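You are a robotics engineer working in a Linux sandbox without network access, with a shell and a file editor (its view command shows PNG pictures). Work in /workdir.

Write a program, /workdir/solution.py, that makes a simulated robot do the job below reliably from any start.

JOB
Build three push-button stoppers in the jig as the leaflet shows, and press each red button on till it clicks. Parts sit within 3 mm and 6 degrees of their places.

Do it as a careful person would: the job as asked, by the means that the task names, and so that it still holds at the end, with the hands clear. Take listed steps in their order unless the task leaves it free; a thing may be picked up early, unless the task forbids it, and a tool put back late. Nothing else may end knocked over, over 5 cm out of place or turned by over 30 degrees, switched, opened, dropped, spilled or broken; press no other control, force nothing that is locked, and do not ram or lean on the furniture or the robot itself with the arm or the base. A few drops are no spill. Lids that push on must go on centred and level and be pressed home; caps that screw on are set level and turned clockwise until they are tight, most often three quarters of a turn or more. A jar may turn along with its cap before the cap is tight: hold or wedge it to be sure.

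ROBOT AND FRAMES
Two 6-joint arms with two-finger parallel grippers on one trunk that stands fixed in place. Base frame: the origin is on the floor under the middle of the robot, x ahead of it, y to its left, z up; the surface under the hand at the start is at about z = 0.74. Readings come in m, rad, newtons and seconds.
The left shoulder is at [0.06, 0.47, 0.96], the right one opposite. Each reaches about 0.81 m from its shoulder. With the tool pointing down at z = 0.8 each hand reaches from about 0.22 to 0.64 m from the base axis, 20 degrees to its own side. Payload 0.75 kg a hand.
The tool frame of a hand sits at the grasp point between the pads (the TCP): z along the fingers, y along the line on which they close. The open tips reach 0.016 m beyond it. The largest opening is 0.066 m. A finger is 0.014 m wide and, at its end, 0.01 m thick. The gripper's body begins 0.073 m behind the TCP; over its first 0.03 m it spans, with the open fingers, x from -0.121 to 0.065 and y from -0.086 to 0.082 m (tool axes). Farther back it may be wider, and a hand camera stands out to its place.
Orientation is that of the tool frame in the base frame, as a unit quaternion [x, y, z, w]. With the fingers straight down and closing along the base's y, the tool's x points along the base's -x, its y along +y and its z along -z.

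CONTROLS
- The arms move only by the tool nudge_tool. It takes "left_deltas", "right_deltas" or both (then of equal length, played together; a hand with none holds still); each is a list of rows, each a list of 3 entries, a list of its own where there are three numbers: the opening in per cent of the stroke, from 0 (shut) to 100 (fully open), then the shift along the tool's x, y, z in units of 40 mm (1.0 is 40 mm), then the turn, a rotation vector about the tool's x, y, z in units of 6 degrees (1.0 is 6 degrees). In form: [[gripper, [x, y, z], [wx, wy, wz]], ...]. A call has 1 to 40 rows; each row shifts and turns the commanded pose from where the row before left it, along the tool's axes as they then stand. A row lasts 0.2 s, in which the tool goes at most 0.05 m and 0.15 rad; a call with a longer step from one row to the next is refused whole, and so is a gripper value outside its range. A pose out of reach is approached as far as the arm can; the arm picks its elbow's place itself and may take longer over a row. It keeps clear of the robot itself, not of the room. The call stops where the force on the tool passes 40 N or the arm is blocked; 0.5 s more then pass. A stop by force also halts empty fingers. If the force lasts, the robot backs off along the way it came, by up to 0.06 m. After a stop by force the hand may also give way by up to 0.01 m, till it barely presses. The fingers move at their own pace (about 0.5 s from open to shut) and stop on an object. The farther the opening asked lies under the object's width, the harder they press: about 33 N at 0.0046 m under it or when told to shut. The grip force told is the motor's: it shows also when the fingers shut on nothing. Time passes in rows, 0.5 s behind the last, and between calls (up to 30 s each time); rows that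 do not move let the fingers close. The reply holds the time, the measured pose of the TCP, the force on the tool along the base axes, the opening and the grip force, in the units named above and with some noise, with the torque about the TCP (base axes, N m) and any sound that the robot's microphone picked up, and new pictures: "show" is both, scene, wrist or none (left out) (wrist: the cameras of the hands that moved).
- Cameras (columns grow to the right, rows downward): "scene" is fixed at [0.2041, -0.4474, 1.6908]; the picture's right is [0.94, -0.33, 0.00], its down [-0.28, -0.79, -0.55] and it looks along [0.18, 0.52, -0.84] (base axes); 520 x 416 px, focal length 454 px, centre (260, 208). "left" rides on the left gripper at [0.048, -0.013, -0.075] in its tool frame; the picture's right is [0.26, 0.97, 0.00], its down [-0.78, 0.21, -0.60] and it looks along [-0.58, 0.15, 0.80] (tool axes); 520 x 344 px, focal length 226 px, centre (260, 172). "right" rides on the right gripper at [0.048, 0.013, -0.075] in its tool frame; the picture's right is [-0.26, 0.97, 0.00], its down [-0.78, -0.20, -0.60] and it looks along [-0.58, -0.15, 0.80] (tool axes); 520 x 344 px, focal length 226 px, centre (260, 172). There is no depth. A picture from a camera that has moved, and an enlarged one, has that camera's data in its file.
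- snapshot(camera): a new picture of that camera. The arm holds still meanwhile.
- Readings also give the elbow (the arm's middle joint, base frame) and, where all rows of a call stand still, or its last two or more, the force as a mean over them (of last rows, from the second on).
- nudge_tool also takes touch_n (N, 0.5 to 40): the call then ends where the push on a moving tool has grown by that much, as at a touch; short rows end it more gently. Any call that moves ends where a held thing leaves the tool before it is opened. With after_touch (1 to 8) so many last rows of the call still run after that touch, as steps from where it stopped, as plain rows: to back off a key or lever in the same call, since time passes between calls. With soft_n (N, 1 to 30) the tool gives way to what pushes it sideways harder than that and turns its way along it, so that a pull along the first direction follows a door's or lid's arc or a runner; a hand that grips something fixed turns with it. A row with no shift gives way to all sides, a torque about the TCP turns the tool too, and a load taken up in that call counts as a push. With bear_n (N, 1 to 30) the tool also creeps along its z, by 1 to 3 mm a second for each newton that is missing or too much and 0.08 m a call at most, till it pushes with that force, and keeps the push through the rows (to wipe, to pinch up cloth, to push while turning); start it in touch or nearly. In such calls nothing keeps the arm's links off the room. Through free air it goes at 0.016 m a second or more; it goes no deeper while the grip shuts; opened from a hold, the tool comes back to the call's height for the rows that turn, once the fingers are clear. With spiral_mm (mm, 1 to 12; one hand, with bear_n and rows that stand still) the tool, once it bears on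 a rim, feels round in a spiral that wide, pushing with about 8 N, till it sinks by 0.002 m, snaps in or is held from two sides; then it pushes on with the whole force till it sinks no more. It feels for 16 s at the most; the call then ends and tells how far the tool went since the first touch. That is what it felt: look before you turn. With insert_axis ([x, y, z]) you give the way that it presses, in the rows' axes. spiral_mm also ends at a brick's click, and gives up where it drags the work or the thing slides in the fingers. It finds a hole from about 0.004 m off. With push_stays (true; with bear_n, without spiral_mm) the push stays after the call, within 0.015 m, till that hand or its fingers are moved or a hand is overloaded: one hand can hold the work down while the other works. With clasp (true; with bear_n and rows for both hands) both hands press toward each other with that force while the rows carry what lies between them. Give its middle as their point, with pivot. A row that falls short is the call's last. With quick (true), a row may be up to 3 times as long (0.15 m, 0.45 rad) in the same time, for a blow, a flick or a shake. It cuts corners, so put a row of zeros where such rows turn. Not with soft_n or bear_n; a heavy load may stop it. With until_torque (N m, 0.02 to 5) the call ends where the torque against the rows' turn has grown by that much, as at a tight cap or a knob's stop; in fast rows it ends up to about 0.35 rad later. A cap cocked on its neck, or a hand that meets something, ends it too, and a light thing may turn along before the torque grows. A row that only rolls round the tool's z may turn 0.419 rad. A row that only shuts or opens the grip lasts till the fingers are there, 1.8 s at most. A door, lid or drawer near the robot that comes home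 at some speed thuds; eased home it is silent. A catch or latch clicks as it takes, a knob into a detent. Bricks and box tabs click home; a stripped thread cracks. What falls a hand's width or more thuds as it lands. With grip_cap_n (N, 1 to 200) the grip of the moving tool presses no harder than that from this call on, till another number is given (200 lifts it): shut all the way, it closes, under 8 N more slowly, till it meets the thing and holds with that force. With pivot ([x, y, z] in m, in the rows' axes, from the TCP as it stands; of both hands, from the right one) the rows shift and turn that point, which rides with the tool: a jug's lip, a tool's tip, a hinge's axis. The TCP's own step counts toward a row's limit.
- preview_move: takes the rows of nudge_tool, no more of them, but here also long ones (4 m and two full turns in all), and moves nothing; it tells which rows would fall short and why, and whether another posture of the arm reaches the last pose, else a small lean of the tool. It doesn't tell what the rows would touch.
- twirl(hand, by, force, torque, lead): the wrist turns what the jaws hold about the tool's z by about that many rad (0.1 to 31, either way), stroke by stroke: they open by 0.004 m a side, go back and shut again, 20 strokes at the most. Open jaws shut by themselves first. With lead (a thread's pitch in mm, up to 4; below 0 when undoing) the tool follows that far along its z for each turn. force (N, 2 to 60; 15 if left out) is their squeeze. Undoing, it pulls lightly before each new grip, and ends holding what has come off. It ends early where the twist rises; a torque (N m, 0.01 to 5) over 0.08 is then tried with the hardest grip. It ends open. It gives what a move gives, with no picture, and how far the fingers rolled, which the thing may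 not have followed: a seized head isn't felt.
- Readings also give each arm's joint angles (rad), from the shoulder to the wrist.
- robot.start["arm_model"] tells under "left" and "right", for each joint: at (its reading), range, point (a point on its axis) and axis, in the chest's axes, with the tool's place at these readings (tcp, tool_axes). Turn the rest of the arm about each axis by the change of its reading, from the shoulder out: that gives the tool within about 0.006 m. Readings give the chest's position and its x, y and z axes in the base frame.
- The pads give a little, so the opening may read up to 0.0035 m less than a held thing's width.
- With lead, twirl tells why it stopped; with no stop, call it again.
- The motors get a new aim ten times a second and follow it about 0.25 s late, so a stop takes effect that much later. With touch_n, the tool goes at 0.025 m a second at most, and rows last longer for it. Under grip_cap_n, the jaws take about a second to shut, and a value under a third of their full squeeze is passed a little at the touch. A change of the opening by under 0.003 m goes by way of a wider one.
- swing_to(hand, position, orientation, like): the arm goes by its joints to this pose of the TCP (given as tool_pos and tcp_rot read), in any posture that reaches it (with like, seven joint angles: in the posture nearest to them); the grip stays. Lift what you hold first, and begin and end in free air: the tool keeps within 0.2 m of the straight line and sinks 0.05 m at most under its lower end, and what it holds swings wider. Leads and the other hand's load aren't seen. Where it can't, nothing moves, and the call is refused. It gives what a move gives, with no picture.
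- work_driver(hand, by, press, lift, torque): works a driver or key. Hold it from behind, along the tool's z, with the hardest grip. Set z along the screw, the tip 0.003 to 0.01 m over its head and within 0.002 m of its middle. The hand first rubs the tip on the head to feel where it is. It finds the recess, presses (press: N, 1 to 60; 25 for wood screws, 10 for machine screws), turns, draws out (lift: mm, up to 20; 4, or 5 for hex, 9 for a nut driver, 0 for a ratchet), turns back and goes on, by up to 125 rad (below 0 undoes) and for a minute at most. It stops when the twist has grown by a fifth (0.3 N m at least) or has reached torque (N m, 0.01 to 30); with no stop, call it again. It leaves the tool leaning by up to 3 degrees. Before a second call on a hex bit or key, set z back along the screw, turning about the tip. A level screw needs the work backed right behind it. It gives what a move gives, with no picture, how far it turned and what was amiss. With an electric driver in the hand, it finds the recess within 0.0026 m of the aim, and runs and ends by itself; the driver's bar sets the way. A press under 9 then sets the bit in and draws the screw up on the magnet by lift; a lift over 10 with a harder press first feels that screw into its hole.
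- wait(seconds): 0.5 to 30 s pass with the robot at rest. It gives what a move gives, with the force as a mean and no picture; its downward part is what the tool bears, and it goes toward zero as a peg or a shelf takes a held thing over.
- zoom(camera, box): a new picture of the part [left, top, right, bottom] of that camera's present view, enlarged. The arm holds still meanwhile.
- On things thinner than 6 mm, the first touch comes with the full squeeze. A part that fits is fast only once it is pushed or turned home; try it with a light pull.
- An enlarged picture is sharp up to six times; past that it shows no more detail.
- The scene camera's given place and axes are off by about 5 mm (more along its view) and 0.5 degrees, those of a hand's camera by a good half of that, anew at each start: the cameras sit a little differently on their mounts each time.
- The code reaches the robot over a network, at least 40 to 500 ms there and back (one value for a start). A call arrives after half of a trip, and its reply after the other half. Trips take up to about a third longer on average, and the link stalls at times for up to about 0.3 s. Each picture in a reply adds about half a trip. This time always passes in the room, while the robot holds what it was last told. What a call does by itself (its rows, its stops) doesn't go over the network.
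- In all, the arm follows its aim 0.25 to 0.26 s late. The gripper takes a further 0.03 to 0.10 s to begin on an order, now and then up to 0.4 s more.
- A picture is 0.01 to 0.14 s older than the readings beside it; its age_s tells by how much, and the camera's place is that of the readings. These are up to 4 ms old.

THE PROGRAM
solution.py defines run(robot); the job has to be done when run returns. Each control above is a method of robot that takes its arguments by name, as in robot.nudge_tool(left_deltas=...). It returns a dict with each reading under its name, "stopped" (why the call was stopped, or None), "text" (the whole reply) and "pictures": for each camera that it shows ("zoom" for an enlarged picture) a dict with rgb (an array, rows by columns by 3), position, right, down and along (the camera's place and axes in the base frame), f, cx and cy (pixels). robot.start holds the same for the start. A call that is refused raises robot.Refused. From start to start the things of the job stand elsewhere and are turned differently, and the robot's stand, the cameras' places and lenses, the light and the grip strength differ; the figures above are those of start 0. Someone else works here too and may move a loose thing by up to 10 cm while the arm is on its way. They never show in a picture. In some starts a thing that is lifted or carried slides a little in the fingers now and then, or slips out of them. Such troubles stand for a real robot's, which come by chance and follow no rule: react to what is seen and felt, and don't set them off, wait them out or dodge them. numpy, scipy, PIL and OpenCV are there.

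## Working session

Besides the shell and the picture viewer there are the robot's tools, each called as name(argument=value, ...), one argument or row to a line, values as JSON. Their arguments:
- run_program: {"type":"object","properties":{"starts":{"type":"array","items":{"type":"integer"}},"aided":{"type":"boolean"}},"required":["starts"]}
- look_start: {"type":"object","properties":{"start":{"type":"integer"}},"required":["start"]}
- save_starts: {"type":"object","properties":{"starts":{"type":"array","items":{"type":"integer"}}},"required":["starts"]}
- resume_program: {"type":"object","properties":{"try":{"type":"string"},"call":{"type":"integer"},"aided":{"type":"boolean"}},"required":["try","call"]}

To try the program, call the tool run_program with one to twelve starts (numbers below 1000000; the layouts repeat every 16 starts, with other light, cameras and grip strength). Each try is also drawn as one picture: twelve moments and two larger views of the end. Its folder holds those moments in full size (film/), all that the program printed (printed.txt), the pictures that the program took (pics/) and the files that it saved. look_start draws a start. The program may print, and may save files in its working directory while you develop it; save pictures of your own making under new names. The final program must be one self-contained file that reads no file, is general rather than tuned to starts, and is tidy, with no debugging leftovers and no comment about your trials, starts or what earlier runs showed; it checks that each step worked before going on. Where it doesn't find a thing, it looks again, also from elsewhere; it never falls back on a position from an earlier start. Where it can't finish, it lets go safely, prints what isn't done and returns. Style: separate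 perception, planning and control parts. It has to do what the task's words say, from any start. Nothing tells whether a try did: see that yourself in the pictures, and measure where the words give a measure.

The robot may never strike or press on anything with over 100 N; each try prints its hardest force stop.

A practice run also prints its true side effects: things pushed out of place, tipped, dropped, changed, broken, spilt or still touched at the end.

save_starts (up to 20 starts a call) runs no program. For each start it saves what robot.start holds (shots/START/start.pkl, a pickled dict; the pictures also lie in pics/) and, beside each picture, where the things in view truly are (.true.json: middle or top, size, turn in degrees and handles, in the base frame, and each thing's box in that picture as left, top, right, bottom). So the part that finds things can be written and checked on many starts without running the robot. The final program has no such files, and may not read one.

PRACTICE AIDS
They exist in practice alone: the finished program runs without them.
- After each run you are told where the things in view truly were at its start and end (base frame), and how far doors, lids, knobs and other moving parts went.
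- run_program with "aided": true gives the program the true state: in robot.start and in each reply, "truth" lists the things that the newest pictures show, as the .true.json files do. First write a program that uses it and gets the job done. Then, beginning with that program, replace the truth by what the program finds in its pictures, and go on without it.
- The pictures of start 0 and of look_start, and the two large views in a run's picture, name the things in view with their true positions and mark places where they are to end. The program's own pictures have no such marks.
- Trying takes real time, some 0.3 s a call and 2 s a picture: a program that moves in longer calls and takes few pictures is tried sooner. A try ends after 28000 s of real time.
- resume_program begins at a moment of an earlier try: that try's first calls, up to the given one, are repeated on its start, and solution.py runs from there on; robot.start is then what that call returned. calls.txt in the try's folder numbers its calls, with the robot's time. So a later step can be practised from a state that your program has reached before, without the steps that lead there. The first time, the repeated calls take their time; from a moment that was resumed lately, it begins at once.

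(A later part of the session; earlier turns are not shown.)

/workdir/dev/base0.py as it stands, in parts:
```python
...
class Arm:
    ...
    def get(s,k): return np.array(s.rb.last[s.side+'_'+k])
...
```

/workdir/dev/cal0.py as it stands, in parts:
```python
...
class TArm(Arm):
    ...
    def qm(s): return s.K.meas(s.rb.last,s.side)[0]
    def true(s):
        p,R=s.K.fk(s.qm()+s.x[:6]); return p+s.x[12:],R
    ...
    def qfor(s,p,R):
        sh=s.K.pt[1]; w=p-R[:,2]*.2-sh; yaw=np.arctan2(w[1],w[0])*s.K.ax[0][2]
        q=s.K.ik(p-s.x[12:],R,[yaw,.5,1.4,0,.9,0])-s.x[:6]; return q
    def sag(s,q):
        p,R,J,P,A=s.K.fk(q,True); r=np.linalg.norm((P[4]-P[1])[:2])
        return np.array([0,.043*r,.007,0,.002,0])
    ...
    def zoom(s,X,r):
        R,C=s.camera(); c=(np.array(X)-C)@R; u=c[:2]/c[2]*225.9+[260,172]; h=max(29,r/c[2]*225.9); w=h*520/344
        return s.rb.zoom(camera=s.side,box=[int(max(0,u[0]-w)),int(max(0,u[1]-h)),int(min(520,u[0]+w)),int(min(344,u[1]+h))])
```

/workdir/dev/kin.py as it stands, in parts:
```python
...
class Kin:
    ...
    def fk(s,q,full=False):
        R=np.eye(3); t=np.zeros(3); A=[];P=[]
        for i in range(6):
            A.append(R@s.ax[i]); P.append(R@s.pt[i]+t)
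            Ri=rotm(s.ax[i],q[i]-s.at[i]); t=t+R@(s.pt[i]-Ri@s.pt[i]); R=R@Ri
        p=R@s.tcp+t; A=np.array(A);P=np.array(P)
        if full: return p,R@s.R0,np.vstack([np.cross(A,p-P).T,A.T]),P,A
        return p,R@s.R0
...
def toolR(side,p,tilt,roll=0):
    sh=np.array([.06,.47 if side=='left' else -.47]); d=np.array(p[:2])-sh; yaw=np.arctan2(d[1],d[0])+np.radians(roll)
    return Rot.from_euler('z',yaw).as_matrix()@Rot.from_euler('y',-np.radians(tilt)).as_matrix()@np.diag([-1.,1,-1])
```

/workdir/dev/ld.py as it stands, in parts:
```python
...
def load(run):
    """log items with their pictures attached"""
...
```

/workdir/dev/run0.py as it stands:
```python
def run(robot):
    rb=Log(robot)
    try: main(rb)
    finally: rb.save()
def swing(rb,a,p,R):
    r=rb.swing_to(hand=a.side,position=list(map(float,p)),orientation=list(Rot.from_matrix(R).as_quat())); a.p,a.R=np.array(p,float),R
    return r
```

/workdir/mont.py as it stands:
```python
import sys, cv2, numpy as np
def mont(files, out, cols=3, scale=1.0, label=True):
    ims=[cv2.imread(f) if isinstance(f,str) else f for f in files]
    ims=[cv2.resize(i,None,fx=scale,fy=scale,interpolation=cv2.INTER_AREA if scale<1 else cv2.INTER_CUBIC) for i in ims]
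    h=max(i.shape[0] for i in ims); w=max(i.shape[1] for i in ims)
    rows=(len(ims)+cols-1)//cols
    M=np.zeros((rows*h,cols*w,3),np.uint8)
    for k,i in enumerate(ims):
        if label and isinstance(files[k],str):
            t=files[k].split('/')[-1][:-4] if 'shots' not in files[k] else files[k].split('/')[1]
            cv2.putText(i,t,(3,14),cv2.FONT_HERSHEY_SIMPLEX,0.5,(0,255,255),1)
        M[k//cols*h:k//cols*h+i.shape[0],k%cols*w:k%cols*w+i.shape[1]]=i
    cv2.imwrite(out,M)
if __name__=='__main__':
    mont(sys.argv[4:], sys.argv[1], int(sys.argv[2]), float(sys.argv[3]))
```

View /workdir/start0/pics/000_scene.png

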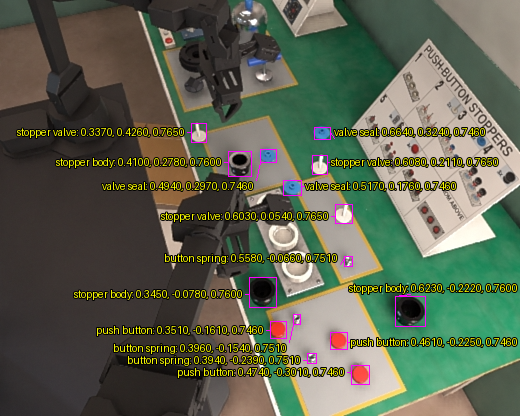

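```bash
cd /workdir && ls runs/005_start0/pics | head -80 | tr '\n' ' '; python3 mont.py tmp/a.png 4 0.75 $(ls runs/005_start0/pics/*.png | awk 'NR%4==0' | head -16); cat tmp/an4.py; ls pics
```

```text
000_left.json 000_left.png 000_right.json 000_right.png 000_scene.json 000_scene.png 007_right.json 007_right.png 010_right.json 010_right.png 013_right.json 013_right.png 016_right.json 016_right.png 018_right.json 018_right.png 020_right.json 020_right.png 023_right.json 023_right.png 025_right.json 025_right.png 027_right.json 027_right.png 030_right.json 030_right.png 032_right.json 032_right.png 034_right.json 034_right.png 037_right.json 037_right.png 039_right.json 039_right.png 040_right.json 040_right.png 043_right.json 043_right.png 045_right.json 045_right.png 048_right.json 048_right.png 050_right.json 050_right.png 053_right.json 053_right.png 055_right.json 055_right.png 058_right.json 058_right.png 060_right.json 060_right.png 063_right.json 063_right.png 065_right.json 065_right.png 068_right.json 068_right.png 070_right.json 070_right.png 075_left.json 075_left.png 078_left.json 078_left.png 080_left.json 080_left.png 082_left.json 082_left.png 085_left.json 085_left.png 087_left.json 087_left.png 089_left.json 089_left.png 092_left.json 092_left.png 094_left.json 094_left.png 096_left.json 096_left.png import sys; sys.path.insert(0,'dev'); sys.path.insert(0,'.')
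from off import *
from kin import *
np.set_printoptions(precision=1, suppress=True, linewidth=200)
out=pickle.load(open('tmp/an2.pkl','rb'))
for run,(org,S0) in out.items():
    st=load(run)[0][2]
    for side in ('left','right'):
        K=Kin(st,side); S=[s for s in S0 if s['side']==side]
        Q=[K.meas(s['r'],side)[0] for s in S]
        M=[]
        for s,q in zip(S,Q):
            p,R=K.fk(q); Rc,C=cam(s['p']); M.append(np.r_[R.T@(C-p),Rot.from_matrix(R.T@Rc).as_rotvec()])
        M=np.mean(M,0); Rm=Rot.from_rotvec(M[3:]).as_matrix()
        def res(x):
            o=[]
            for s,q in zip(S,Q):
                p,R=K.fk(q+x[:6]); C=p+R@(M[:3]+x[6:9])+x[12:15]; Rc=R@Rot.from_rotvec(x[9:12]).as_matrix()@Rm
                o.append(np.r_[(s['C']-C)*1e3,Rot.from_matrix(s['R']@Rc.T).as_rotvec()*200])
            return np.array(o)
        o=least_squares(lambda x:np.r_[res(x).ravel(),x[6:9]/.003,x[9:12]/.005,x[12:]/.01],np.zeros(15),loss='soft_l1')
        print(run,side,'dq',o.x[:6]*1e3,'mount',o.x[6:12]*1e3,'world',o.x[12:]*1e3)
        r=res(o.x); r[:,3:]*=5
        print(' rms mm, mrad',r[:-13].std(0),' last',r[-13:].std(0))
        if run.endswith('5') and side=='left' or run.endswith('0') and side=='right':
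            for s,q,rr in zip(S,Q,r):
                p,R,J,_,_=K.fk(q,True); C=p+R@M[:3]; J=J.copy(); J[:3]+=np.cross(J[3:].T,C-p).T
                print('  ',(q*57.3).round(0),rr,'dq',np.linalg.solve(J,rr))
```

View /workdir/tmp/a.png

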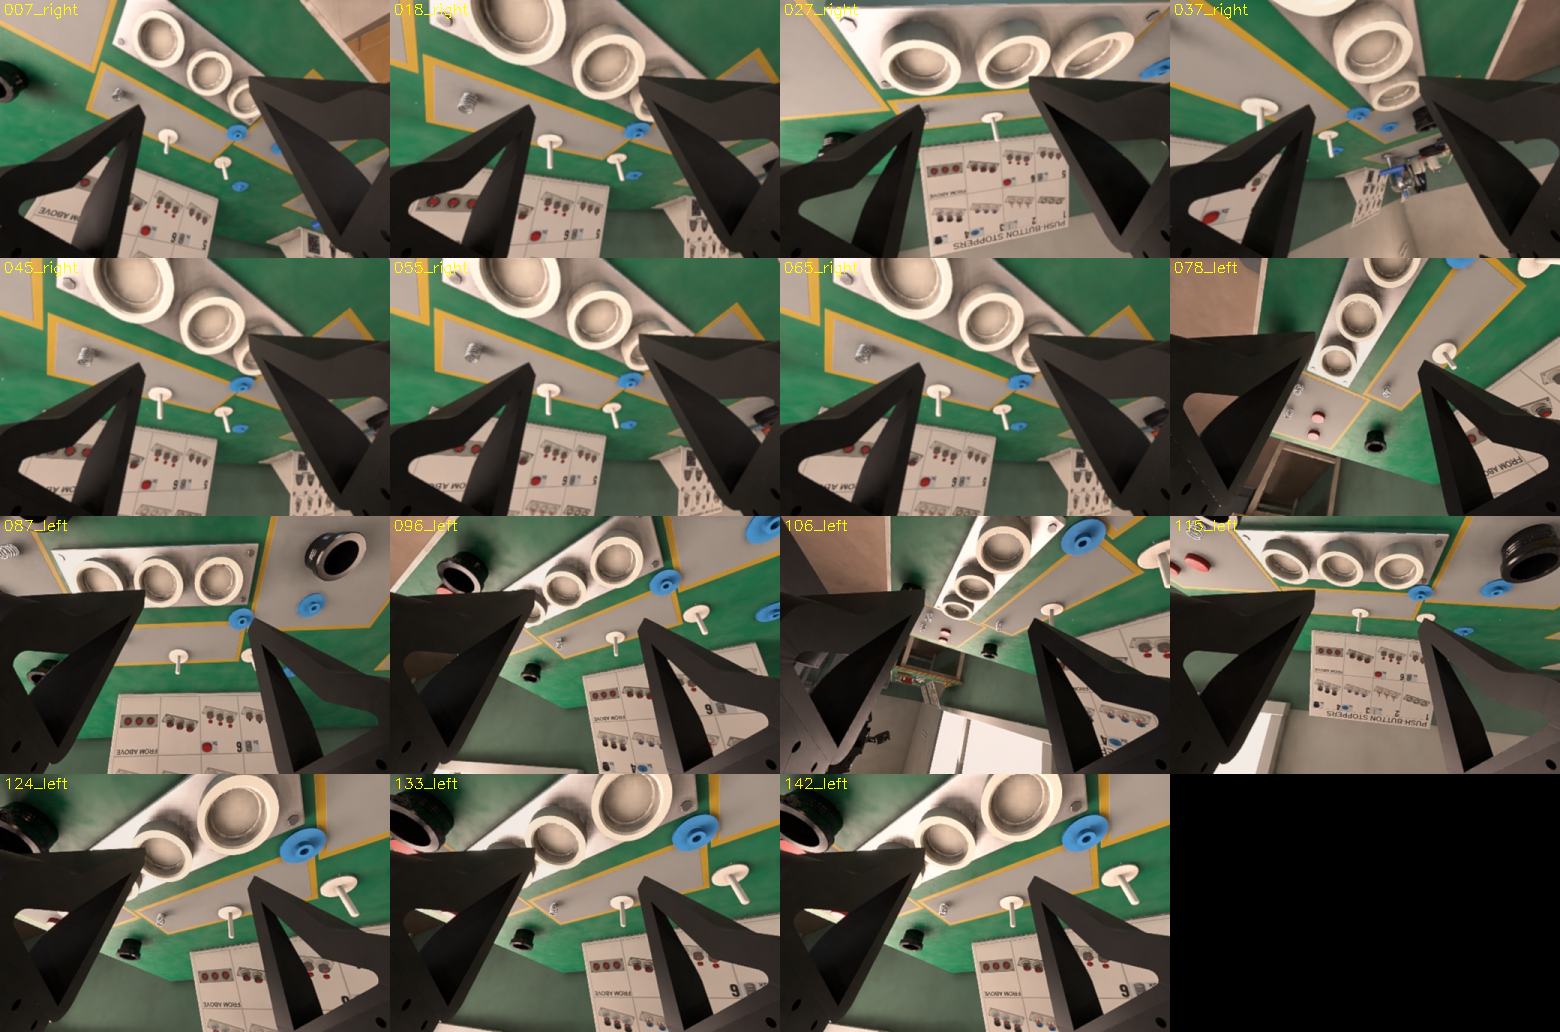

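```bash
cd /workdir && cat > dev/mot.py <<'EOF'
FRIC=np.array([.0045,.011,.006,.004,.003,.006])
class MArm(TArm):
    """joint-level command tracking"""
    def __init__(s,rb,side):
        super().__init__(rb,side); s.qc=s.qm(); s.hist=[]
    def sync(s,p,R):
        q=s.qfor(np.array(p,float),R); s.qc=q-s.sag(q); return swing(s.rb,s,*s.K.fk(s.qc))
    def send(s,qc,n=None,hold=0,ease=True,**kw):
        p1,R1=s.K.fk(qc); p0,R0=s.p,s.R; rv=Rot.from_matrix(R0.T@R1).as_rotvec()
        n=n or int(np.clip(np.ceil(max(np.linalg.norm(p1-p0)/.025,np.linalg.norm(rv)/.08)+1),1,38))
        t=np.arange(1,n+1)/n
        if ease: t=(1-np.cos(np.pi*t))/2
        rows=[]
        for u in t: rows+=s.rows(p0+u*(p1-p0),R0@Rot.from_rotvec(u*rv).as_matrix(),n=1)
        q0=s.qm(); qc0=s.qc; s.qc=np.array(qc)
        r=s.rb.nudge_tool(**{s.side+'_deltas':rows+[[s.g,[0,0,0],[0,0,0]]]*hold},**kw)
        s.hist.append((qc0,q0,s.qc,s.qm(),np.r_[s.get('force'),s.get('torque')],n,hold))
        if r['stopped']: print('STOPPED',r['stopped'])
        return r
    def fric(s,q):
        f=FRIC.copy(); f[1]=.004+.38*s.sag(q)[1]; return f
    def move(s,p,R,**kw):
        q=s.qfor(np.array(p,float),R); d=q-s.qm()
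        return s.send(q-s.sag(q)+s.fric(q)*np.clip(d/.003,-1,1),**kw)
    def grip(s,g,hold=2,**kw):
        s.g=g; return s.rb.nudge_tool(**{s.side+'_deltas':[[s.g,[0,0,0],[0,0,0]]]*hold},**kw)
    def err(s,p,R,pt=(0,0,0)):
        p1,R1=s.true(); return p+R@pt-p1-R1@pt, Rot.from_matrix(R@R1.T).as_rotvec()
    def settle(s,p,R,pt=(0,0,0),tol=.0004,ztol=.001,it=8,**kw):
        pt=np.array(pt,float)
        for k in range(it):
            e,w=s.err(p,R,pt)
            if np.linalg.norm(e[:2])<tol and abs(e[2])<ztol: break
            q=s.qm(); p1,R1,J,_,_=s.K.fk(q+s.x[:6],True); J=J.copy(); J[:3]+=np.cross(J[3:].T,R1@pt).T
            W=np.r_[1/tol,1/tol,1/ztol,np.ones(3)/.02]
            best=None
            for m in range(1,32):
                idx=[j for j in range(5) if m>>j&1]; A=W[:,None]*J[:,idx]; b=W*np.r_[e,w]
                d=np.linalg.lstsq(A,b,rcond=None)[0]; c=((A@d-b)**2).sum()+((A*NOISE[idx])**2).sum()
                if best is None or c<best[0]: best=(c,idx,d)
            _,idx,d=best; qc=s.qc.copy(); sg=s.sag(q); f=s.fric(q)
            for j,dj in zip(idx,d):
                push=(qc[j]+sg[j]-q[j])*np.sign(dj)
                qc[j]=q[j]+dj-sg[j]+np.sign(dj)*np.clip(push,.8*f[j],2*f[j])
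            s.send(qc,n=2,hold=1,ease=False,**kw)
        e,w=s.err(p,R,pt); return k,e
NOISE=np.array([.0007,.0012,.0015,.001,.001])
EOF
cat dev/base0.py dev/kin.py dev/run0.py dev/cal0.py dev/mot.py > solution.py && cat >> solution.py <<'EOF'
def main(rb):
    a=MArm(rb,'left'); rng=np.random.default_rng(0)
    b=MArm(rb,'right'); b.sync([.3,-.35,.95],toolR('right',[.3,-.35],0))
    p=np.array([.44,.04,.90]); a.sync(p,toolR('left',p,10))
    try:
      for i in range(10):
        tilt=rng.uniform(5,15); p=np.array([.44,rng.uniform(.03,.13),.86]); R=toolR('left',p,tilt)
        a.move(p+rng.uniform(-.05,.05,3)*[1,1,0]+[-.03,.03,.05],R); a.move(p+[0,0,.015],R); a.move(p,R,n=4); e0=a.err(p,R)[0]
        k,e=a.settle(p,R); E=[]
        for dz in (.003,.006,.009):
            a.move(p-[0,0,dz],R,n=3,hold=1,ease=False); E.append((a.err(p-[0,0,dz],R)[0]*1e3).round(1))
        print((e0*1e3).round(1),k,(e*1e3).round(1),'|',*E)
    finally: pickle.dump(a.hist,open('hist.pkl','wb'))
EOF
```

```text
(no output)
```

run_program(
  starts=[0],
)

```text
start 0: the program ran to its end; ended at 171 s after 122 calls; force stops 0; side effects: none; picture: runs/009_start0/film.png
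truly, at the start (base frame, m): stopper valve middle [0.337, 0.426, 0.765], turned 36.0 degrees; valve seal middle [0.517, 0.176, 0.746], turned -111.0 degrees; stopper body middle [0.41, 0.278, 0.76], turned 9.0 degrees; button spring middle [0.396, -0.154, 0.751], turned -143.0 degrees; stopper valve middle [0.608, 0.211, 0.765], turned -72.0 degrees; valve seal middle [0.664, 0.324, 0.746], turned 94.0 degrees; stopper body middle [0.345, -0.078, 0.76], turned -3.0 degrees; button spring middle [0.558, -0.066, 0.751], turned 16.0 degrees; stopper valve middle [0.603, 0.054, 0.765], turned 33.0 degrees; valve seal middle [0.494, 0.297, 0.746], turned -173.0 degrees; stopper body middle [0.623, -0.222, 0.76], turned 177.0 degrees; button spring middle [0.394, -0.239, 0.751], turned -16.0 degrees; push button middle [0.351, -0.161, 0.746], turned -99.0 degrees; push button middle [0.461, -0.225, 0.746], turned 172.0 degrees; push button middle [0.474, -0.301, 0.746], turned -73.0 degrees
truly, at the end (base frame, m): stopper valve middle [0.337, 0.426, 0.765], turned 36.0 degrees; valve seal middle [0.517, 0.176, 0.746], turned -111.0 degrees; stopper body middle [0.41, 0.278, 0.76], turned 9.0 degrees; button spring middle [0.396, -0.154, 0.751], turned -143.0 degrees; stopper valve middle [0.608, 0.211, 0.765], turned -72.0 degrees; valve seal middle [0.664, 0.324, 0.746], turned 94.0 degrees; stopper body middle [0.345, -0.078, 0.76], turned -3.0 degrees; button spring middle [0.558, -0.066, 0.751], turned 16.0 degrees; stopper valve middle [0.603, 0.054, 0.765], turned 33.0 degrees; valve seal middle [0.494, 0.297, 0.746], turned -173.0 degrees; stopper body middle [0.623, -0.222, 0.76], turned 177.0 degrees; button spring middle [0.394, -0.239, 0.751], turned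 -16.0 degrees; push button middle [0.351, -0.161, 0.746], turned -99.0 degrees; push button middle [0.461, -0.225, 0.746], turned 172.0 degrees; push button middle [0.474, -0.301, 0.746], turned -73.0 degrees; leaflet middle [0.834, 0.094, 0.873], turned -93.0 degrees
[-0.3 -0.1 -0.4] 0 [-0.3 -0.1 -0.4] | [-0.8 -0.8  1.9] [-0.7  0.1 -1.1] [-0.3 -0.2  2.6]
[-0.4  0.4 -0.9] 7 [-0.9 -0.6  0.4] | [ 1.9 -0.5  0.6] [-0.8 -0.2  0.5] [ 0.3 -0.   0.8]
[ 0.4  1.2 -0.1] 7 [ 0.5 -0.7  1.8] | [-0.6  0.5 -1.4] [0.  0.2 0.1] [ 1.  -0.6  1.3]
[-0.1  0.9  1.1] 4 [-0.1  0.3  0.3] | [-0.3  0.9 -1.3] [-0.4  1.  -0.3] [ 0.2 -0.3 -0.9]
[-0.5  1.2 -0.4] 7 [0.3 0.  0.8] | [ 0.7  0.  -0.5] [-0.4  0.1  1.7] [ 0.6 -0.5  0. ]
[ 0.1  0.1 -1.2] 7 [ 1.3 -1.7  1.7] | [0.6 0.7 0.9] [-1.8  1.2 -2.6] [-0.8  1.3  0.3]
[-0.3  1.   0.9] 2 [-0.  -0.2  0.8] | [-0.1  0.6  0.7] [-1.1 -0.3 -1.2] [-0.5 -0.1  0.1]
[-0.   1.4 -0.1] 7 [ 0.6 -0.9  1. ] | [-1.6 -0.2 -0.3] [-1.  -0.2  0.8] [ 0.1  0.5 -1.1]
[-0.5  1.6  0.3] 7 [ 0.3 -0.7  0.8] | [-1.  -0.2 -0.7] [-0.4  0.3  0.8] [-0.  -0.  -0.4]
[ 0.1  0.8 -1.3] 6 [-0.3  0.2 -0.7] | [ 0.9 -1.1  1.3] [-0.4  0.4 -0.7] [ 0.1 -0.2  0.1]
```

```bash
cd /workdir && cat > tmp/h.py <<'EOF'
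import pickle,sys,numpy as np
sys.path.insert(0,'dev')
from kin import *
np.set_printoptions(precision=1,suppress=True,linewidth=220,formatter={'float':lambda v:'%6.1f'%v})
run=sys.argv[1]; H=pickle.load(open(run+'/hist.pkl','rb')); st=pickle.load(open(run+'/log.pkl','rb'))[0][2]; K=Kin(st,'left')
T=[];Lg=[]
for i,(qc0,q0,qc,q,F,n,h) in enumerate(H):
    J=K.fk(q,True)[2]; T.append(J.T@F); Lg.append(q-qc)
    if int(sys.argv[2])<=i<int(sys.argv[3]): print(i,n,'dcmd',(qc-qc0)[:5]*1e3,'dq',(q-q0)[:5]*1e3,'lag',(q-qc)*1e3)
T=np.array(T);Lg=np.array(Lg)
for j in range(6): print(j,np.polyfit(Lg[:,j],T[:,j],1).round(2).tolist(),np.corrcoef(Lg[:,j],T[:,j])[0,1])
EOF
python3 tmp/h.py runs/009_start0 6 62
```

```text
6 5 dcmd [ -90.1 -301.7  286.5   17.0  -54.0] dq [ -85.7 -284.7  287.6   15.7  -52.2] lag [   1.8   32.7   -0.0    0.9    6.4    0.7]
7 4 dcmd [  50.8  159.2 -118.3  -20.5  -30.9] dq [  45.1  133.8 -100.4  -19.2  -34.7] lag [  -3.9    7.3   17.9    2.2    2.5   -3.1]
8 4 dcmd [  -5.4   21.1   29.3    6.2  -38.4] dq [  -0.1   19.5   16.3    0.1  -43.5] lag [   1.4    5.7    4.9   -3.9   -2.6    8.4]
9 2 dcmd [   0.0    1.5    0.0    0.0    2.1] dq [   0.4    4.1    6.9   -3.4    1.6] lag [   1.8    8.3   11.7   -7.4   -3.0    8.5]
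10 2 dcmd [   0.0  -27.9    0.0    2.0  -16.5] dq [   0.1    0.4   -1.5    7.3   -3.8] lag [   1.9   36.7   10.3   -2.0    9.7    3.7]
11 2 dcmd [   0.0   -5.6    0.0  -11.0   -1.6] dq [  -0.3   -7.4   -0.4   -8.4   -8.1] lag [   1.7   34.9    9.8    0.5    3.1    3.5]
12 2 dcmd [   0.0   25.6    0.0    7.3    9.0] dq [   0.2    0.8   -0.4    5.3    7.2] lag [   1.9   10.1    9.4   -1.5    1.3    1.5]
13 2 dcmd [   0.0    0.0    0.0   -7.2    0.0] dq [   0.0    0.7    0.0   -0.0   -0.2] lag [   1.9   10.8    9.4    5.7    1.0    1.5]
14 2 dcmd [   0.0    0.0    0.0   -2.5    0.0] dq [  -0.6    2.5   -0.5   -9.6    2.7] lag [   1.3   13.3    8.9   -1.4    3.7    1.1]
15 2 dcmd [   0.0  -18.6    0.0   11.0   -3.5] dq [   0.3    0.5   -1.2    9.5   -7.9] lag [   1.6   32.4    7.7   -2.9   -0.6    1.4]
16 2 dcmd [   0.0   -1.5    0.0   -7.4    6.7] dq [  -0.3   -0.8    0.2   -7.2    5.2] lag [   1.3   33.1    7.9   -2.7   -2.2    1.4]
17 3 dcmd [   0.3   31.0   -8.9    9.6    2.2] dq [   0.4    7.2   -3.7   12.4   11.7] lag [   1.4    9.3   13.1    0.1    7.3   -8.1]
18 3 dcmd [  -0.6    4.5   15.0   -8.0  -13.5] dq [  -0.3    6.4    0.6  -10.4  -15.6] lag [   1.7   11.2   -1.3   -2.3    5.3    3.4]
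19 3 dcmd [   0.5    1.7    3.0    8.0   -7.5] dq [   0.0    3.9    5.1    6.0   -7.1] lag [   1.2   13.4    0.7   -4.3    5.7    5.8]
20 6 dcmd [  90.0  179.3 -544.6   -8.3  377.4] dq [  83.8  176.4 -523.7   -2.8  368.8] lag [  -5.0   10.4   21.6    1.2   -2.9    0.4]
21 3 dcmd [ -20.6  -69.2  212.1    8.9 -161.9] dq [  -8.7  -37.4  184.2    3.1 -149.0] lag [   7.0   42.2   -6.3   -4.7   10.0    5.4]
22 4 dcmd [   0.8   42.4   20.6   -3.2  -37.6] dq [  -0.4    8.8   31.5   -0.1  -50.2] lag [   5.8    8.6    4.7   -1.6   -2.6   -4.4]
23 2 dcmd [   0.0    0.0    0.0  -11.0    3.1] dq [  -0.9    6.6    0.5   -8.3   10.8] lag [   4.9   15.2    5.2    1.1    5.1    0.2]
24 2 dcmd [   0.0  -24.9    0.0    9.4   -8.1] dq [  -0.0   -0.5    0.1    5.2   -5.9] lag [   4.9   39.7    5.3   -3.1    7.4    0.5]
25 2 dcmd [   0.0   -6.6    0.0    0.0   -2.5] dq [   0.0   -5.1   -2.5    0.6   -8.7] lag [   4.9   41.2    2.8   -2.5    1.1    0.9]
26 2 dcmd [   0.0    0.0    0.0    0.0   10.5] dq [  -0.2   -1.0    0.0    2.8   11.0] lag [   4.8   40.2    2.8    0.3    1.6    2.7]
27 2 dcmd [   0.0    0.0    0.0   -5.9   -4.2] dq [  -0.6    0.5   -1.1   -3.4    3.4] lag [   4.2   40.7    1.7    2.8    9.2    2.5]
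28 2 dcmd [   0.0    0.0    0.0    8.3   -2.3] dq [  -0.1   -0.5   -0.5    0.1   -0.4] lag [   4.1   40.2    1.2   -5.4   11.1    2.5]
29 2 dcmd [   0.0   28.9    0.0    2.4    0.2] dq [   0.2    2.1    0.2    9.3   -5.1] lag [   4.3   13.4    1.5    1.6    5.8    0.9]
30 2 dcmd [   0.0    0.0    0.0   -9.1    7.6] dq [  -0.2    2.1    0.0   -7.2    5.0] lag [   4.1   15.6    1.5    3.5    3.2    0.4]
31 3 dcmd [   3.2   -2.5    3.7    7.2  -11.7] dq [  -0.1    0.6   -0.6   -0.2   -8.0] lag [   0.8   18.7   -2.8   -3.9    6.9    5.7]
32 3 dcmd [   0.1   12.5    3.6    0.2   -7.3] dq [   0.2    2.6   10.9    1.2  -14.3] lag [   0.9    8.8    4.5   -3.0   -0.1    5.9]
33 3 dcmd [  -0.3    3.8   -2.6   -1.6   -6.3] dq [   0.3    6.8    0.8    0.1    1.4] lag [   1.6   11.8    7.9   -1.2    7.6    6.0]
34 6 dcmd [ -89.7 -326.0  322.8   -4.3  104.7] dq [ -85.4 -304.7  314.9   -3.3   96.0] lag [   5.9   33.1   -0.0   -0.2   -1.1   -4.2]
35 4 dcmd [ -22.6  148.1 -101.8    8.6  -41.9] dq [ -21.1  128.3  -91.7    2.8  -30.8] lag [   7.4   13.3   10.0   -6.0   10.0   12.3]
36 4 dcmd [   0.2   20.0   30.4   -1.3  -38.5] dq [  -1.1   22.4   13.3    0.3  -37.4] lag [   6.1   15.7   -7.2   -4.4   11.1   10.4]
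37 2 dcmd [   0.0  -17.6    0.0  -11.2   16.2] dq [  -0.7    0.6   -0.1   -6.2   12.1] lag [   5.4   33.8   -7.2    0.5    7.0    3.1]
38 2 dcmd [   0.0   -2.9    0.0    8.5   -7.3] dq [   0.2   -0.2    4.2    6.4   -9.9] lag [   5.6   36.5   -3.0   -1.6    4.4    3.5]
39 2 dcmd [   0.0   -4.9    0.0   -6.9   -3.0] dq [  -0.3   -4.9    1.0  -10.0   -1.9] lag [   5.3   36.4   -2.0   -4.7    5.4    3.4]
40 2 dcmd [   0.0    0.0    0.0    8.7   -2.7] dq [  -0.1   -0.0    0.5   10.0   -4.8] lag [   5.2   36.4   -1.5   -3.4    3.4    0.5]
41 3 dcmd [   3.0   26.6    3.4    0.4  -10.8] dq [  -0.1   -0.2    6.2    1.7  -12.6] lag [   2.1    9.5    1.3   -2.1    1.6   -6.8]
42 3 dcmd [   0.1    7.2    3.1   -2.3   -7.5] dq [   0.0    5.5    4.8   -0.0  -11.5] lag [   2.1    7.9    3.1    0.1   -2.4   -0.6]
43 3 dcmd [  -0.0    4.4   -0.1    0.0   -4.6] dq [   0.0    3.8    1.2   -3.3    2.6] lag [   2.2    7.3    4.4   -3.2    4.9    3.3]
44 5 dcmd [  61.4  -37.9 -196.0    8.1  229.1] dq [  56.9   -2.9 -192.5    8.7  226.7] lag [  -2.3   42.3    7.9   -2.6    2.5    8.7]
45 4 dcmd [  38.7  226.9 -248.6  -11.7   45.2] dq [  37.1  194.1 -242.1  -10.0   47.3] lag [  -3.9    9.5   14.4   -0.9    4.5   -5.8]
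46 4 dcmd [  -5.4   14.1   36.5    8.0  -44.7] dq [   0.2   15.2   22.3    4.8  -49.4] lag [   1.8   10.6    0.2   -4.1   -0.2    0.5]
47 2 dcmd [   0.0    0.0    0.0   -9.7    6.6] dq [  -0.5    3.2    2.3   -3.1   13.6] lag [   1.3   13.8    2.5    2.4    6.8    0.4]
48 2 dcmd [   0.0  -24.2    0.0    7.8  -10.0] dq [  -0.0    0.1    0.7    2.9   -9.2] lag [   1.3   38.1    3.2   -2.5    7.6    0.2]
49 2 dcmd [   0.0   -4.3    0.0    0.0   -1.6] dq [  -0.0   -0.8    0.3    0.0   -0.5] lag [   1.2   41.6    3.5   -2.4    8.8    0.6]
50 2 dcmd [   0.0   -3.7    0.0    0.0   -0.6] dq [   0.2   -3.7   -1.1   -1.7   -5.4] lag [   1.5   41.5    2.4   -4.1    4.1    0.6]
51 2 dcmd [   0.0    0.0    0.0    0.0    9.9] dq [   0.3   -1.9    1.8    1.7    7.5] lag [   1.8   39.6    4.2   -2.4    1.7    0.7]
52 2 dcmd [   0.0   27.9    0.0   -7.9   -7.1] dq [  -0.2    0.6   -0.8   -4.9   -6.1] lag [   1.6   12.2    3.5    0.5    2.7    0.4]
53 2 dcmd [   0.0    1.4    0.0    7.1    5.6] dq [  -0.6    4.4    0.0    1.8    5.4] lag [   1.0   15.2    3.5   -4.7    2.4    0.2]
54 2 dcmd [   0.0  -21.9    0.0    3.3   -4.8] dq [   0.5   -0.2   -2.8    2.8    0.2] lag [   1.5   36.9    0.7   -5.2    7.5    0.3]
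55 3 dcmd [   0.1   21.6    4.4   -4.0   -5.5] dq [  -0.2    1.6    2.7    2.3   -2.9] lag [   1.1   17.0   -1.1    1.1   10.0    0.2]
56 3 dcmd [   0.4    9.4    4.3   -3.1   -7.4] dq [   0.0    8.1    2.7   -4.1  -12.1] lag [   0.8   15.7   -2.6    0.2    5.3    0.3]
57 3 dcmd [  -0.1  -17.3    4.1    5.4   -7.4] dq [   0.4   -0.2    4.6    0.4   -0.2] lag [   1.3   32.8   -2.2   -4.9   12.5    0.3]
58 8 dcmd [-222.1 -396.2  502.2   18.5 -167.3] dq [-214.4 -392.8  504.1   15.8 -176.1] lag [   9.0   36.2   -0.3   -7.6    3.7    9.7]
59 4 dcmd [ 113.8  120.2  -50.6  -26.3  -59.9] dq [ 100.5   86.9  -24.0  -14.5  -64.7] lag [  -4.3    2.8   26.3    4.2   -1.1   -9.1]
60 4 dcmd [  -4.8   21.4   29.7    3.6  -39.0] dq [   0.4   20.6   12.7   -1.5  -43.2] lag [   0.9    2.0    9.3   -0.9   -5.3   -2.1]
61 2 dcmd [   0.0    2.5    0.0    0.0  -11.0] dq [   0.0   11.4    1.1   -0.1   -1.2] lag [   1.0   11.0   10.4   -1.0    4.6   -2.1]
0 [61.12, -0.02] 0.5103741066628407
1 [59.06, -1.43] 0.5705998944230077
2 [221.06, -1.19] 0.6533230712627396
3 [2.15, 0.02] 0.049990806745693214
4 [30.17, -0.3] 0.08068365602438252
5 [9.48, -0.01] 0.5052795146152654
```

```bash
cd /workdir && ls runs/002_start0/pics runs/003_start0/pics | tr '\n' ' '; python3 mont.py tmp/a.png 3 1 $(ls runs/002_start0/pics/*zoom*.png | head -9)
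```

```text
runs/002_start0/pics: 000_left.json 000_left.png 000_right.json 000_right.png 000_scene.json 000_scene.png 001_zoom.json 001_zoom.png 002_zoom.json 002_zoom.png 003_zoom.json 003_zoom.png 004_zoom.json 004_zoom.png 005_zoom.json 005_zoom.png 006_zoom.json 006_zoom.png 007_zoom.json 007_zoom.png 008_zoom.json 008_zoom.png 009_zoom.json 009_zoom.png  runs/003_start0/pics: 000_left.json 000_left.png 000_right.json 000_right.png 000_scene.json 000_scene.png 063_right.json 063_right.png 065_right.json 065_right.png 066_right.json 066_right.png 067_right.json 067_right.png 068_right.json 068_right.png 070_right.json 070_right.png 071_zoom.json 071_zoom.png 073_right.json 073_right.png 074_zoom.json 074_zoom.png 076_right.json 076_right.png 077_zoom.json 077_zoom.png 080_right.json 080_right.png 081_zoom.json 081_zoom.png 
```

View /workdir/tmp/a.png

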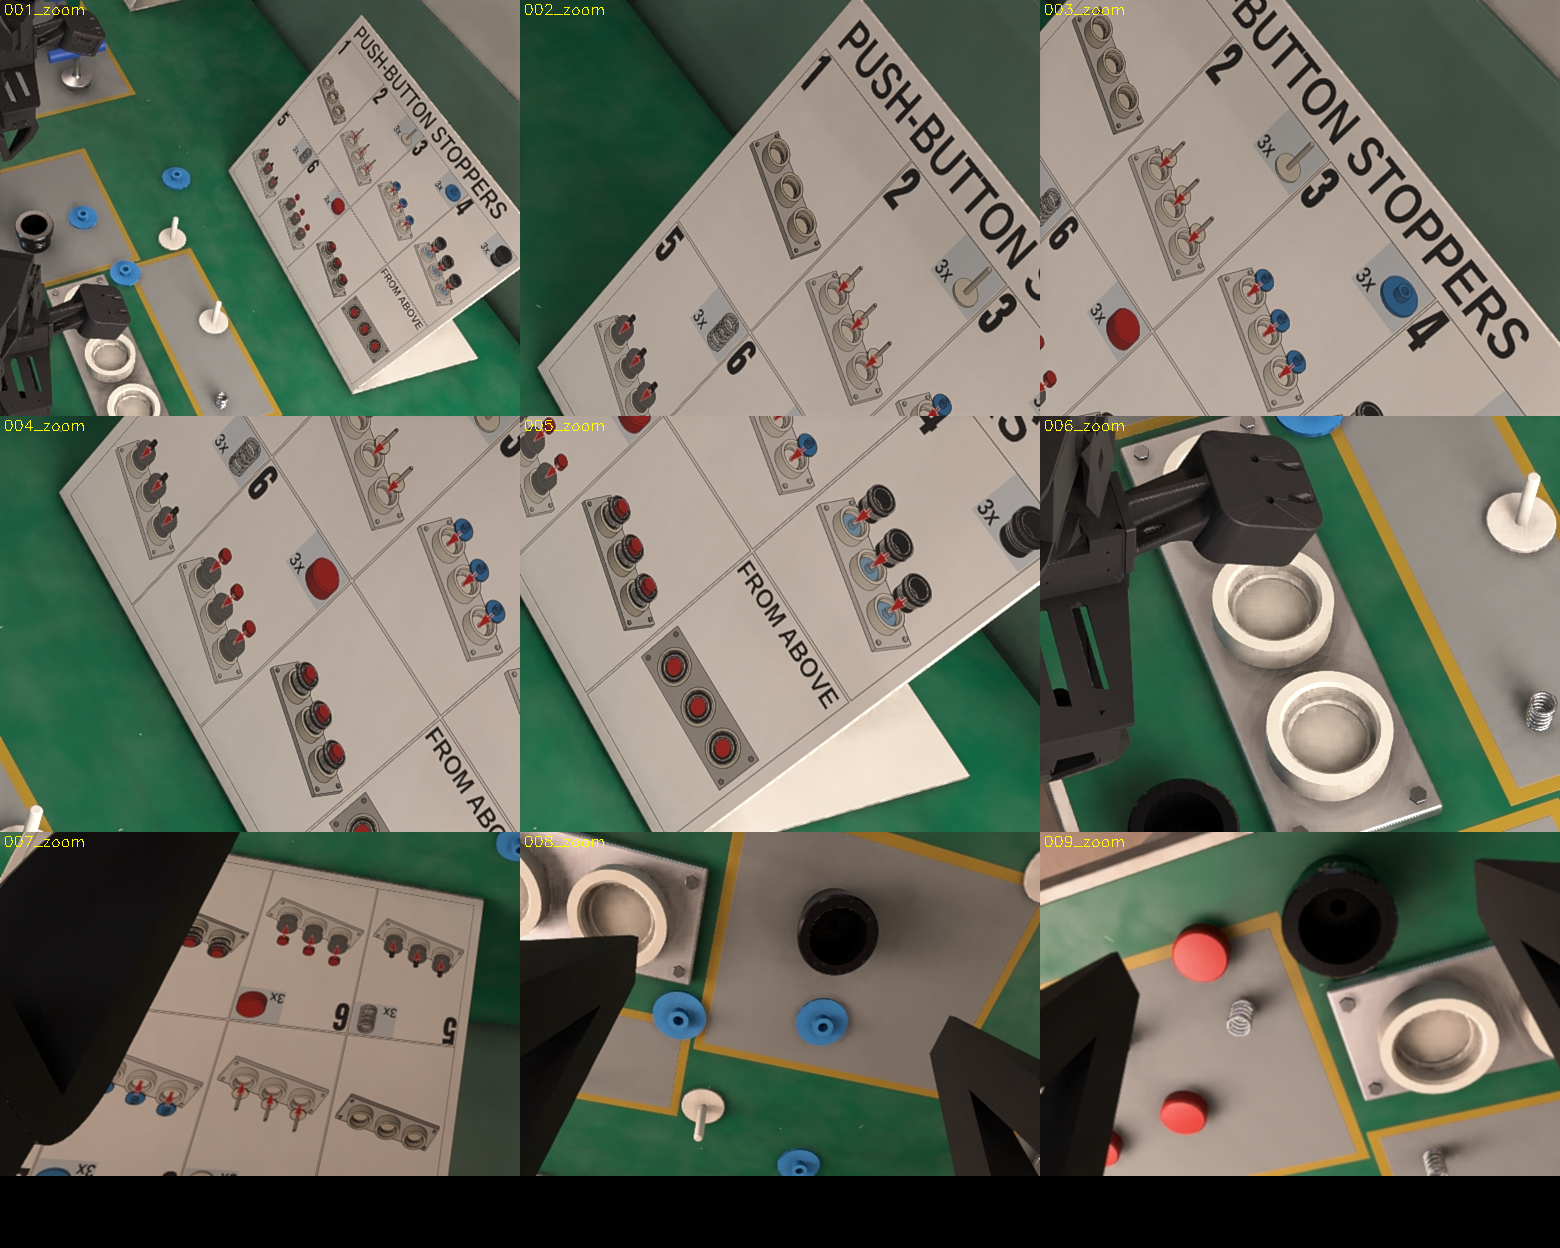

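```bash
cd /workdir && cat > dev/sk0.py <<'EOF'
Z0=.74
GR={'valve':(0.,.038,.008,'stopper valve',.0507),'seal':(.0125,.008,.017,'valve seal',.0112),'body':(.005,.033,.058,'stopper body',.0397),'spring':(.009,.015,.016,'button spring',.022),'button':(.012,.0065,.033,'push button',.012)}
def pct(w): return float(np.clip(w/.066*100,0,100))
def pose(a,kind,xy,zb,tilt,roll=0):
    d,h=GR[kind][:2]; R=toolR(a.side,xy,tilt,roll); return np.r_[xy,Z0+zb+h]-R[:,2]*d,R
def truth(r,kind,xy):
    T=[t for t in r.get('truth',[]) if t['name']==GR[kind][3]] if isinstance(r.get('truth'),list) else []
    if not T: return None
    return min(T,key=lambda t:np.linalg.norm(np.array(t['centre'][:2])-xy))
def show(a,kind,xy,tag):
    p,R=a.true(); r=a.zoom(p+R[:,2]*.025,.04); t=truth(r,kind,p[:2])
    if t: print(tag,kind,'rel',((np.array(t['centre'])-np.r_[xy,Z0+GR[kind][4]/2])*1e3).round(1),'tilt',t.get('tilt'),'intool',(R.T@(np.array(t['centre'])-p)*1e3).round(1),'w',a.get('grip_width'),a.get('gripper_force'))
    else: print(tag,'no truth',list(r))
def st(a,tag,p,R):
    r=a.rb.last; print('   ',tag,'err',(a.err(p,R)[0]*1e3).round(1),'F',a.get('force'),'w',a.get('grip_width'),r.get('sound') or r.get('sounds') or '',r['stopped'] or '')
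def pick(a,kind,xy,tilt,roll=0,cap=15):
    p,R=pose(a,kind,xy,0,tilt,roll); a.g=pct(GR[kind][2]+.016)
    a.move(p+[0,0,.1],R); a.move(p+[0,0,.03],R); a.move(p+[0,0,.008],R,n=4); a.move(p,R,n=3,hold=1); st(a,'at',p,R)
    a.grip(0,hold=7,grip_cap_n=cap); st(a,'shut',p,R)
    a.move(p+[0,0,.02],R,n=4); a.move(p+[0,0,.10],R); show(a,kind,xy,'held')
def place(a,kind,xy,zs,tilt,roll=0,release=True):
    p,R=pose(a,kind,xy,0,tilt,roll)
    a.move(p+[0,0,.10],R); a.move(p+[0,0,zs[0]+.012],R,n=4)
    for z in zs: a.move(p+[0,0,z],R,n=3,hold=1); st(a,'z%.0f'%(z*1e3),p+[0,0,z],R)
    show(a,kind,xy,'down')
    if release:
        a.grip(pct(GR[kind][2]+.008),hold=3); a.move(p+[0,0,.075],R); show(a,kind,xy,'left'); a.move(p+[0,0,.11],R)
EOF
cat dev/base0.py dev/kin.py dev/run0.py dev/cal0.py dev/mot.py dev/sk0.py > solution.py && cat >> solution.py <<'EOF'
def main(rb):
    a=MArm(rb,'left'); b=MArm(rb,'right'); b.sync([.3,-.35,.95],toolR('right',[.3,-.35],0))
    p=np.array([.36,.35,.92]); a.sync(p,toolR('left',p,5)); N=np.array([.44,.04])
    print(rb.start['truth'][0] if isinstance(rb.start['truth'],list) else rb.start['truth'])
    pick(a,'valve',np.array([.337,.426]),5); place(a,'valve',N,[.02,.015,.012,.010],5)
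    pick(a,'seal',np.array([.494,.297]),5); place(a,'seal',N,[.065,.059,.05,.03,.018],5)
    pick(a,'body',np.array([.41,.278]),5); place(a,'body',N,[.065,.058,.05,.04,.03,.02,.016],5)
    a.move([.3,.35,.95],toolR('left',[.3,.35],0))
    pick(b,'spring',np.array([.396,-.154]),20); place(b,'spring',N,[.066,.058,.05,.04,.032],20)
    pick(b,'button',np.array([.461,-.225]),20); place(b,'button',N,[.066,.062,.059,.056],20,release=False)
    print(rb.last['text'])
EOF
```

```text
(no output)
```

run_program(
  starts=[0],
  aided=true,
)

```text
start 0: the program ran to its end; ended at 159 s after 99 calls; force stops 0; side effects: stop spring1 is still touched; stop spring1 does not stay where it was left; picture: runs/010_start0/film.png
truly, at the start (base frame, m): stopper valve middle [0.337, 0.426, 0.765], turned 36.0 degrees; valve seal middle [0.517, 0.176, 0.746], turned -111.0 degrees; stopper body middle [0.41, 0.278, 0.76], turned 9.0 degrees; button spring middle [0.396, -0.154, 0.751], turned -143.0 degrees; stopper valve middle [0.608, 0.211, 0.765], turned -72.0 degrees; valve seal middle [0.664, 0.324, 0.746], turned 94.0 degrees; stopper body middle [0.345, -0.078, 0.76], turned -3.0 degrees; button spring middle [0.558, -0.066, 0.751], turned 16.0 degrees; stopper valve middle [0.603, 0.054, 0.765], turned 33.0 degrees; valve seal middle [0.494, 0.297, 0.746], turned -173.0 degrees; stopper body middle [0.623, -0.222, 0.76], turned 177.0 degrees; button spring middle [0.394, -0.239, 0.751], turned -16.0 degrees; push button middle [0.351, -0.161, 0.746], turned -99.0 degrees; push button middle [0.461, -0.225, 0.746], turned 172.0 degrees; push button middle [0.474, -0.301, 0.746], turned -73.0 degrees
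truly, at the end (base frame, m): stopper valve middle [0.438, 0.038, 0.781], turned -6.0 degrees; valve seal middle [0.517, 0.176, 0.746], turned -111.0 degrees; stopper body middle [0.459, -0.226, 0.763], turned -27.0 degrees; button spring middle [0.437, 0.037, 0.806], turned -126.0 degrees; stopper valve middle [0.608, 0.211, 0.765], turned -72.0 degrees; valve seal middle [0.664, 0.324, 0.746], turned 94.0 degrees; stopper body middle [0.345, -0.078, 0.76], turned -3.0 degrees; button spring middle [0.558, -0.066, 0.751], turned 16.0 degrees; stopper valve middle [0.603, 0.054, 0.765], turned 33.0 degrees; valve seal middle [0.439, 0.039, 0.765], turned 161.0 degrees; stopper body middle [0.623, -0.222, 0.76], turned 177.0 degrees; button spring middle [0.394, -0.239, 0.751], turned -16.0 degrees; push button middle [0.351, -0.161, 0.746], turned -99.0 degrees; push button middle [0.474, -0.301, 0.746], turned -73.0 degrees; ribbed pressure screw middle [0.375, 0.615, 0.753], turned -90.0 degrees; leaflet middle [0.834, 0.094, 0.873], turned -93.0 degrees
.0571 12.3
    z65 err [ 3.8 -4.2 -1.6] F [-2.8  4.4  2.2] w 0.0571  
    z58 err [ 2.9 -3.1 -1.9] F [-3.1  3.3  2.9] w 0.0571  
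    z50 err [ 2.6 -2.6 -0.8] F [-3.6  3.8  1.5] w 0.0571  
    z40 err [ 0.8 -0.6 -5. ] F [ 1.  -2.1  3.1] w 0.057  
    z30 err [ -0.6   1.5 -11.1] F [-3.3  3.4  9.3] w 0.057  
    z20 err [ 0.3  0.3 -2.5] F [0.1 0.  3.2] w 0.0562  
    z16 err [ 0.3  0.3 -3.4] F [-0.3 -0.8  3.4] w 0.0562  
down body rel [-4.   5.  35.2] tilt 1 intool [6.3 0.6 1.2] w 0.0562 14.3
left body rel [ 0.  -1.  21.2] tilt 0 intool [ 6.9  0.  75.4] w 0.0661 0.0
    at err [0.8 0.7 0.3] F [-2.7 -4.2  4.6] w 0.0316  
    shut err [-0.3  0.8  0.5] F [-2.5 -3.3  2.7] w 0.0144  
held spring rel [-2. -2. 98.] tilt 1 intool [ 1.5 -0.  11.5] w 0.0144 12.8
    z66 err [ 0.6 -0.8 -1.1] F [1.6 2.9 3.8] w 0.0144  
    z58 err [ 0.3 -0.9 -2.1] F [1.9 2.  3.4] w 0.0144  
    z50 err [ 0.5 -0.5 -0.7] F [2.9 2.7 3.4] w 0.0144  
    z40 err [1.3 0.9 1.3] F [ -8.  -10.1   2.1] w 0.0144  
    z32 err [-0.3 -0.9 -1.7] F [-0.4 -0.8  3.6] w 0.0144  
down spring rel [ 0.  0. 35.] tilt 0 intool [ 1.9 -0.3 11.2] w 0.0144 13.0
left spring rel [-3. -5. 72.] tilt 1 intool [ 2.7 -0.5 10.1] w 0.0186 0.0
    at err [ -6.3  -3.1 -20.5] F [-9.7 -7.2 31.2] w 0.0208  
    shut err [ -8.1  -4.3 -18. ] F [-6.5 -3.5 22.4] w 0.0145  
held button rel [1. 0. 0.] tilt 0 intool [ 29.1  -0.2 106.1] w 0.0145 12.5
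    z66 err [ 1.4  0.3 -0.6] F [1.5 3.4 3.2] w 0.0145  
    z62 err [ 0.6 -0.2 -4.4] F [-11.4 -14.2   4.8] w 0.0145  
    z59 err [-1. -2. -7.] F [1.7 3.8 5.9] w 0.0145  
    z56 err [ 1.1 -0.1 -0.6] F [-1.2 -1.5  2.3] w 0.0145  
down button rel [ -89. -201.    0.] tilt 0 intool [220.3 -49.8  -7.9] w 0.0145 12.5
clock: 158.2
left_tool_pos: [0.2909, 0.3612, 0.9215]
left_tcp_rot: [0.232, 0.971, -0.031, 0.045]
left_force: [1.3, -2.0, 0.6]
left_torque: [0.05, 0.01, 0.01]
left_grip_width: 0.0661
left_gripper_force: 0.1
left_joint angles: [0.405, -0.286, 0.0, 2.361, 0.056, 0.969, -0.096]
left_elbow: [0.0344, 0.4799, 1.2671]
right_tool_pos: [0.4345, 0.0417, 0.814]
right_tcp_rot: [-0.474, 0.86, 0.068, 0.173]
right_force: [-1.2, -1.5, 2.3]
right_torque: [0.04, -0.12, 0.11]
right_grip_width: 0.0145
right_gripper_force: 12.5
right_joint angles: [0.948, 0.929, 0.0, 0.953, -0.031, 0.888, -0.047]
right_elbow: [0.2193, -0.2452, 1.0907]
right joints allow a turn about the tool's z of: [2.967, -2.967]
chest position: [-0.0002, 0.0001, 0.9602]
chest axes: [[1.0, 0.0, 0.0], [0.0, 1.0, 0.0], [0.0, 0.0, 1.0]]
```

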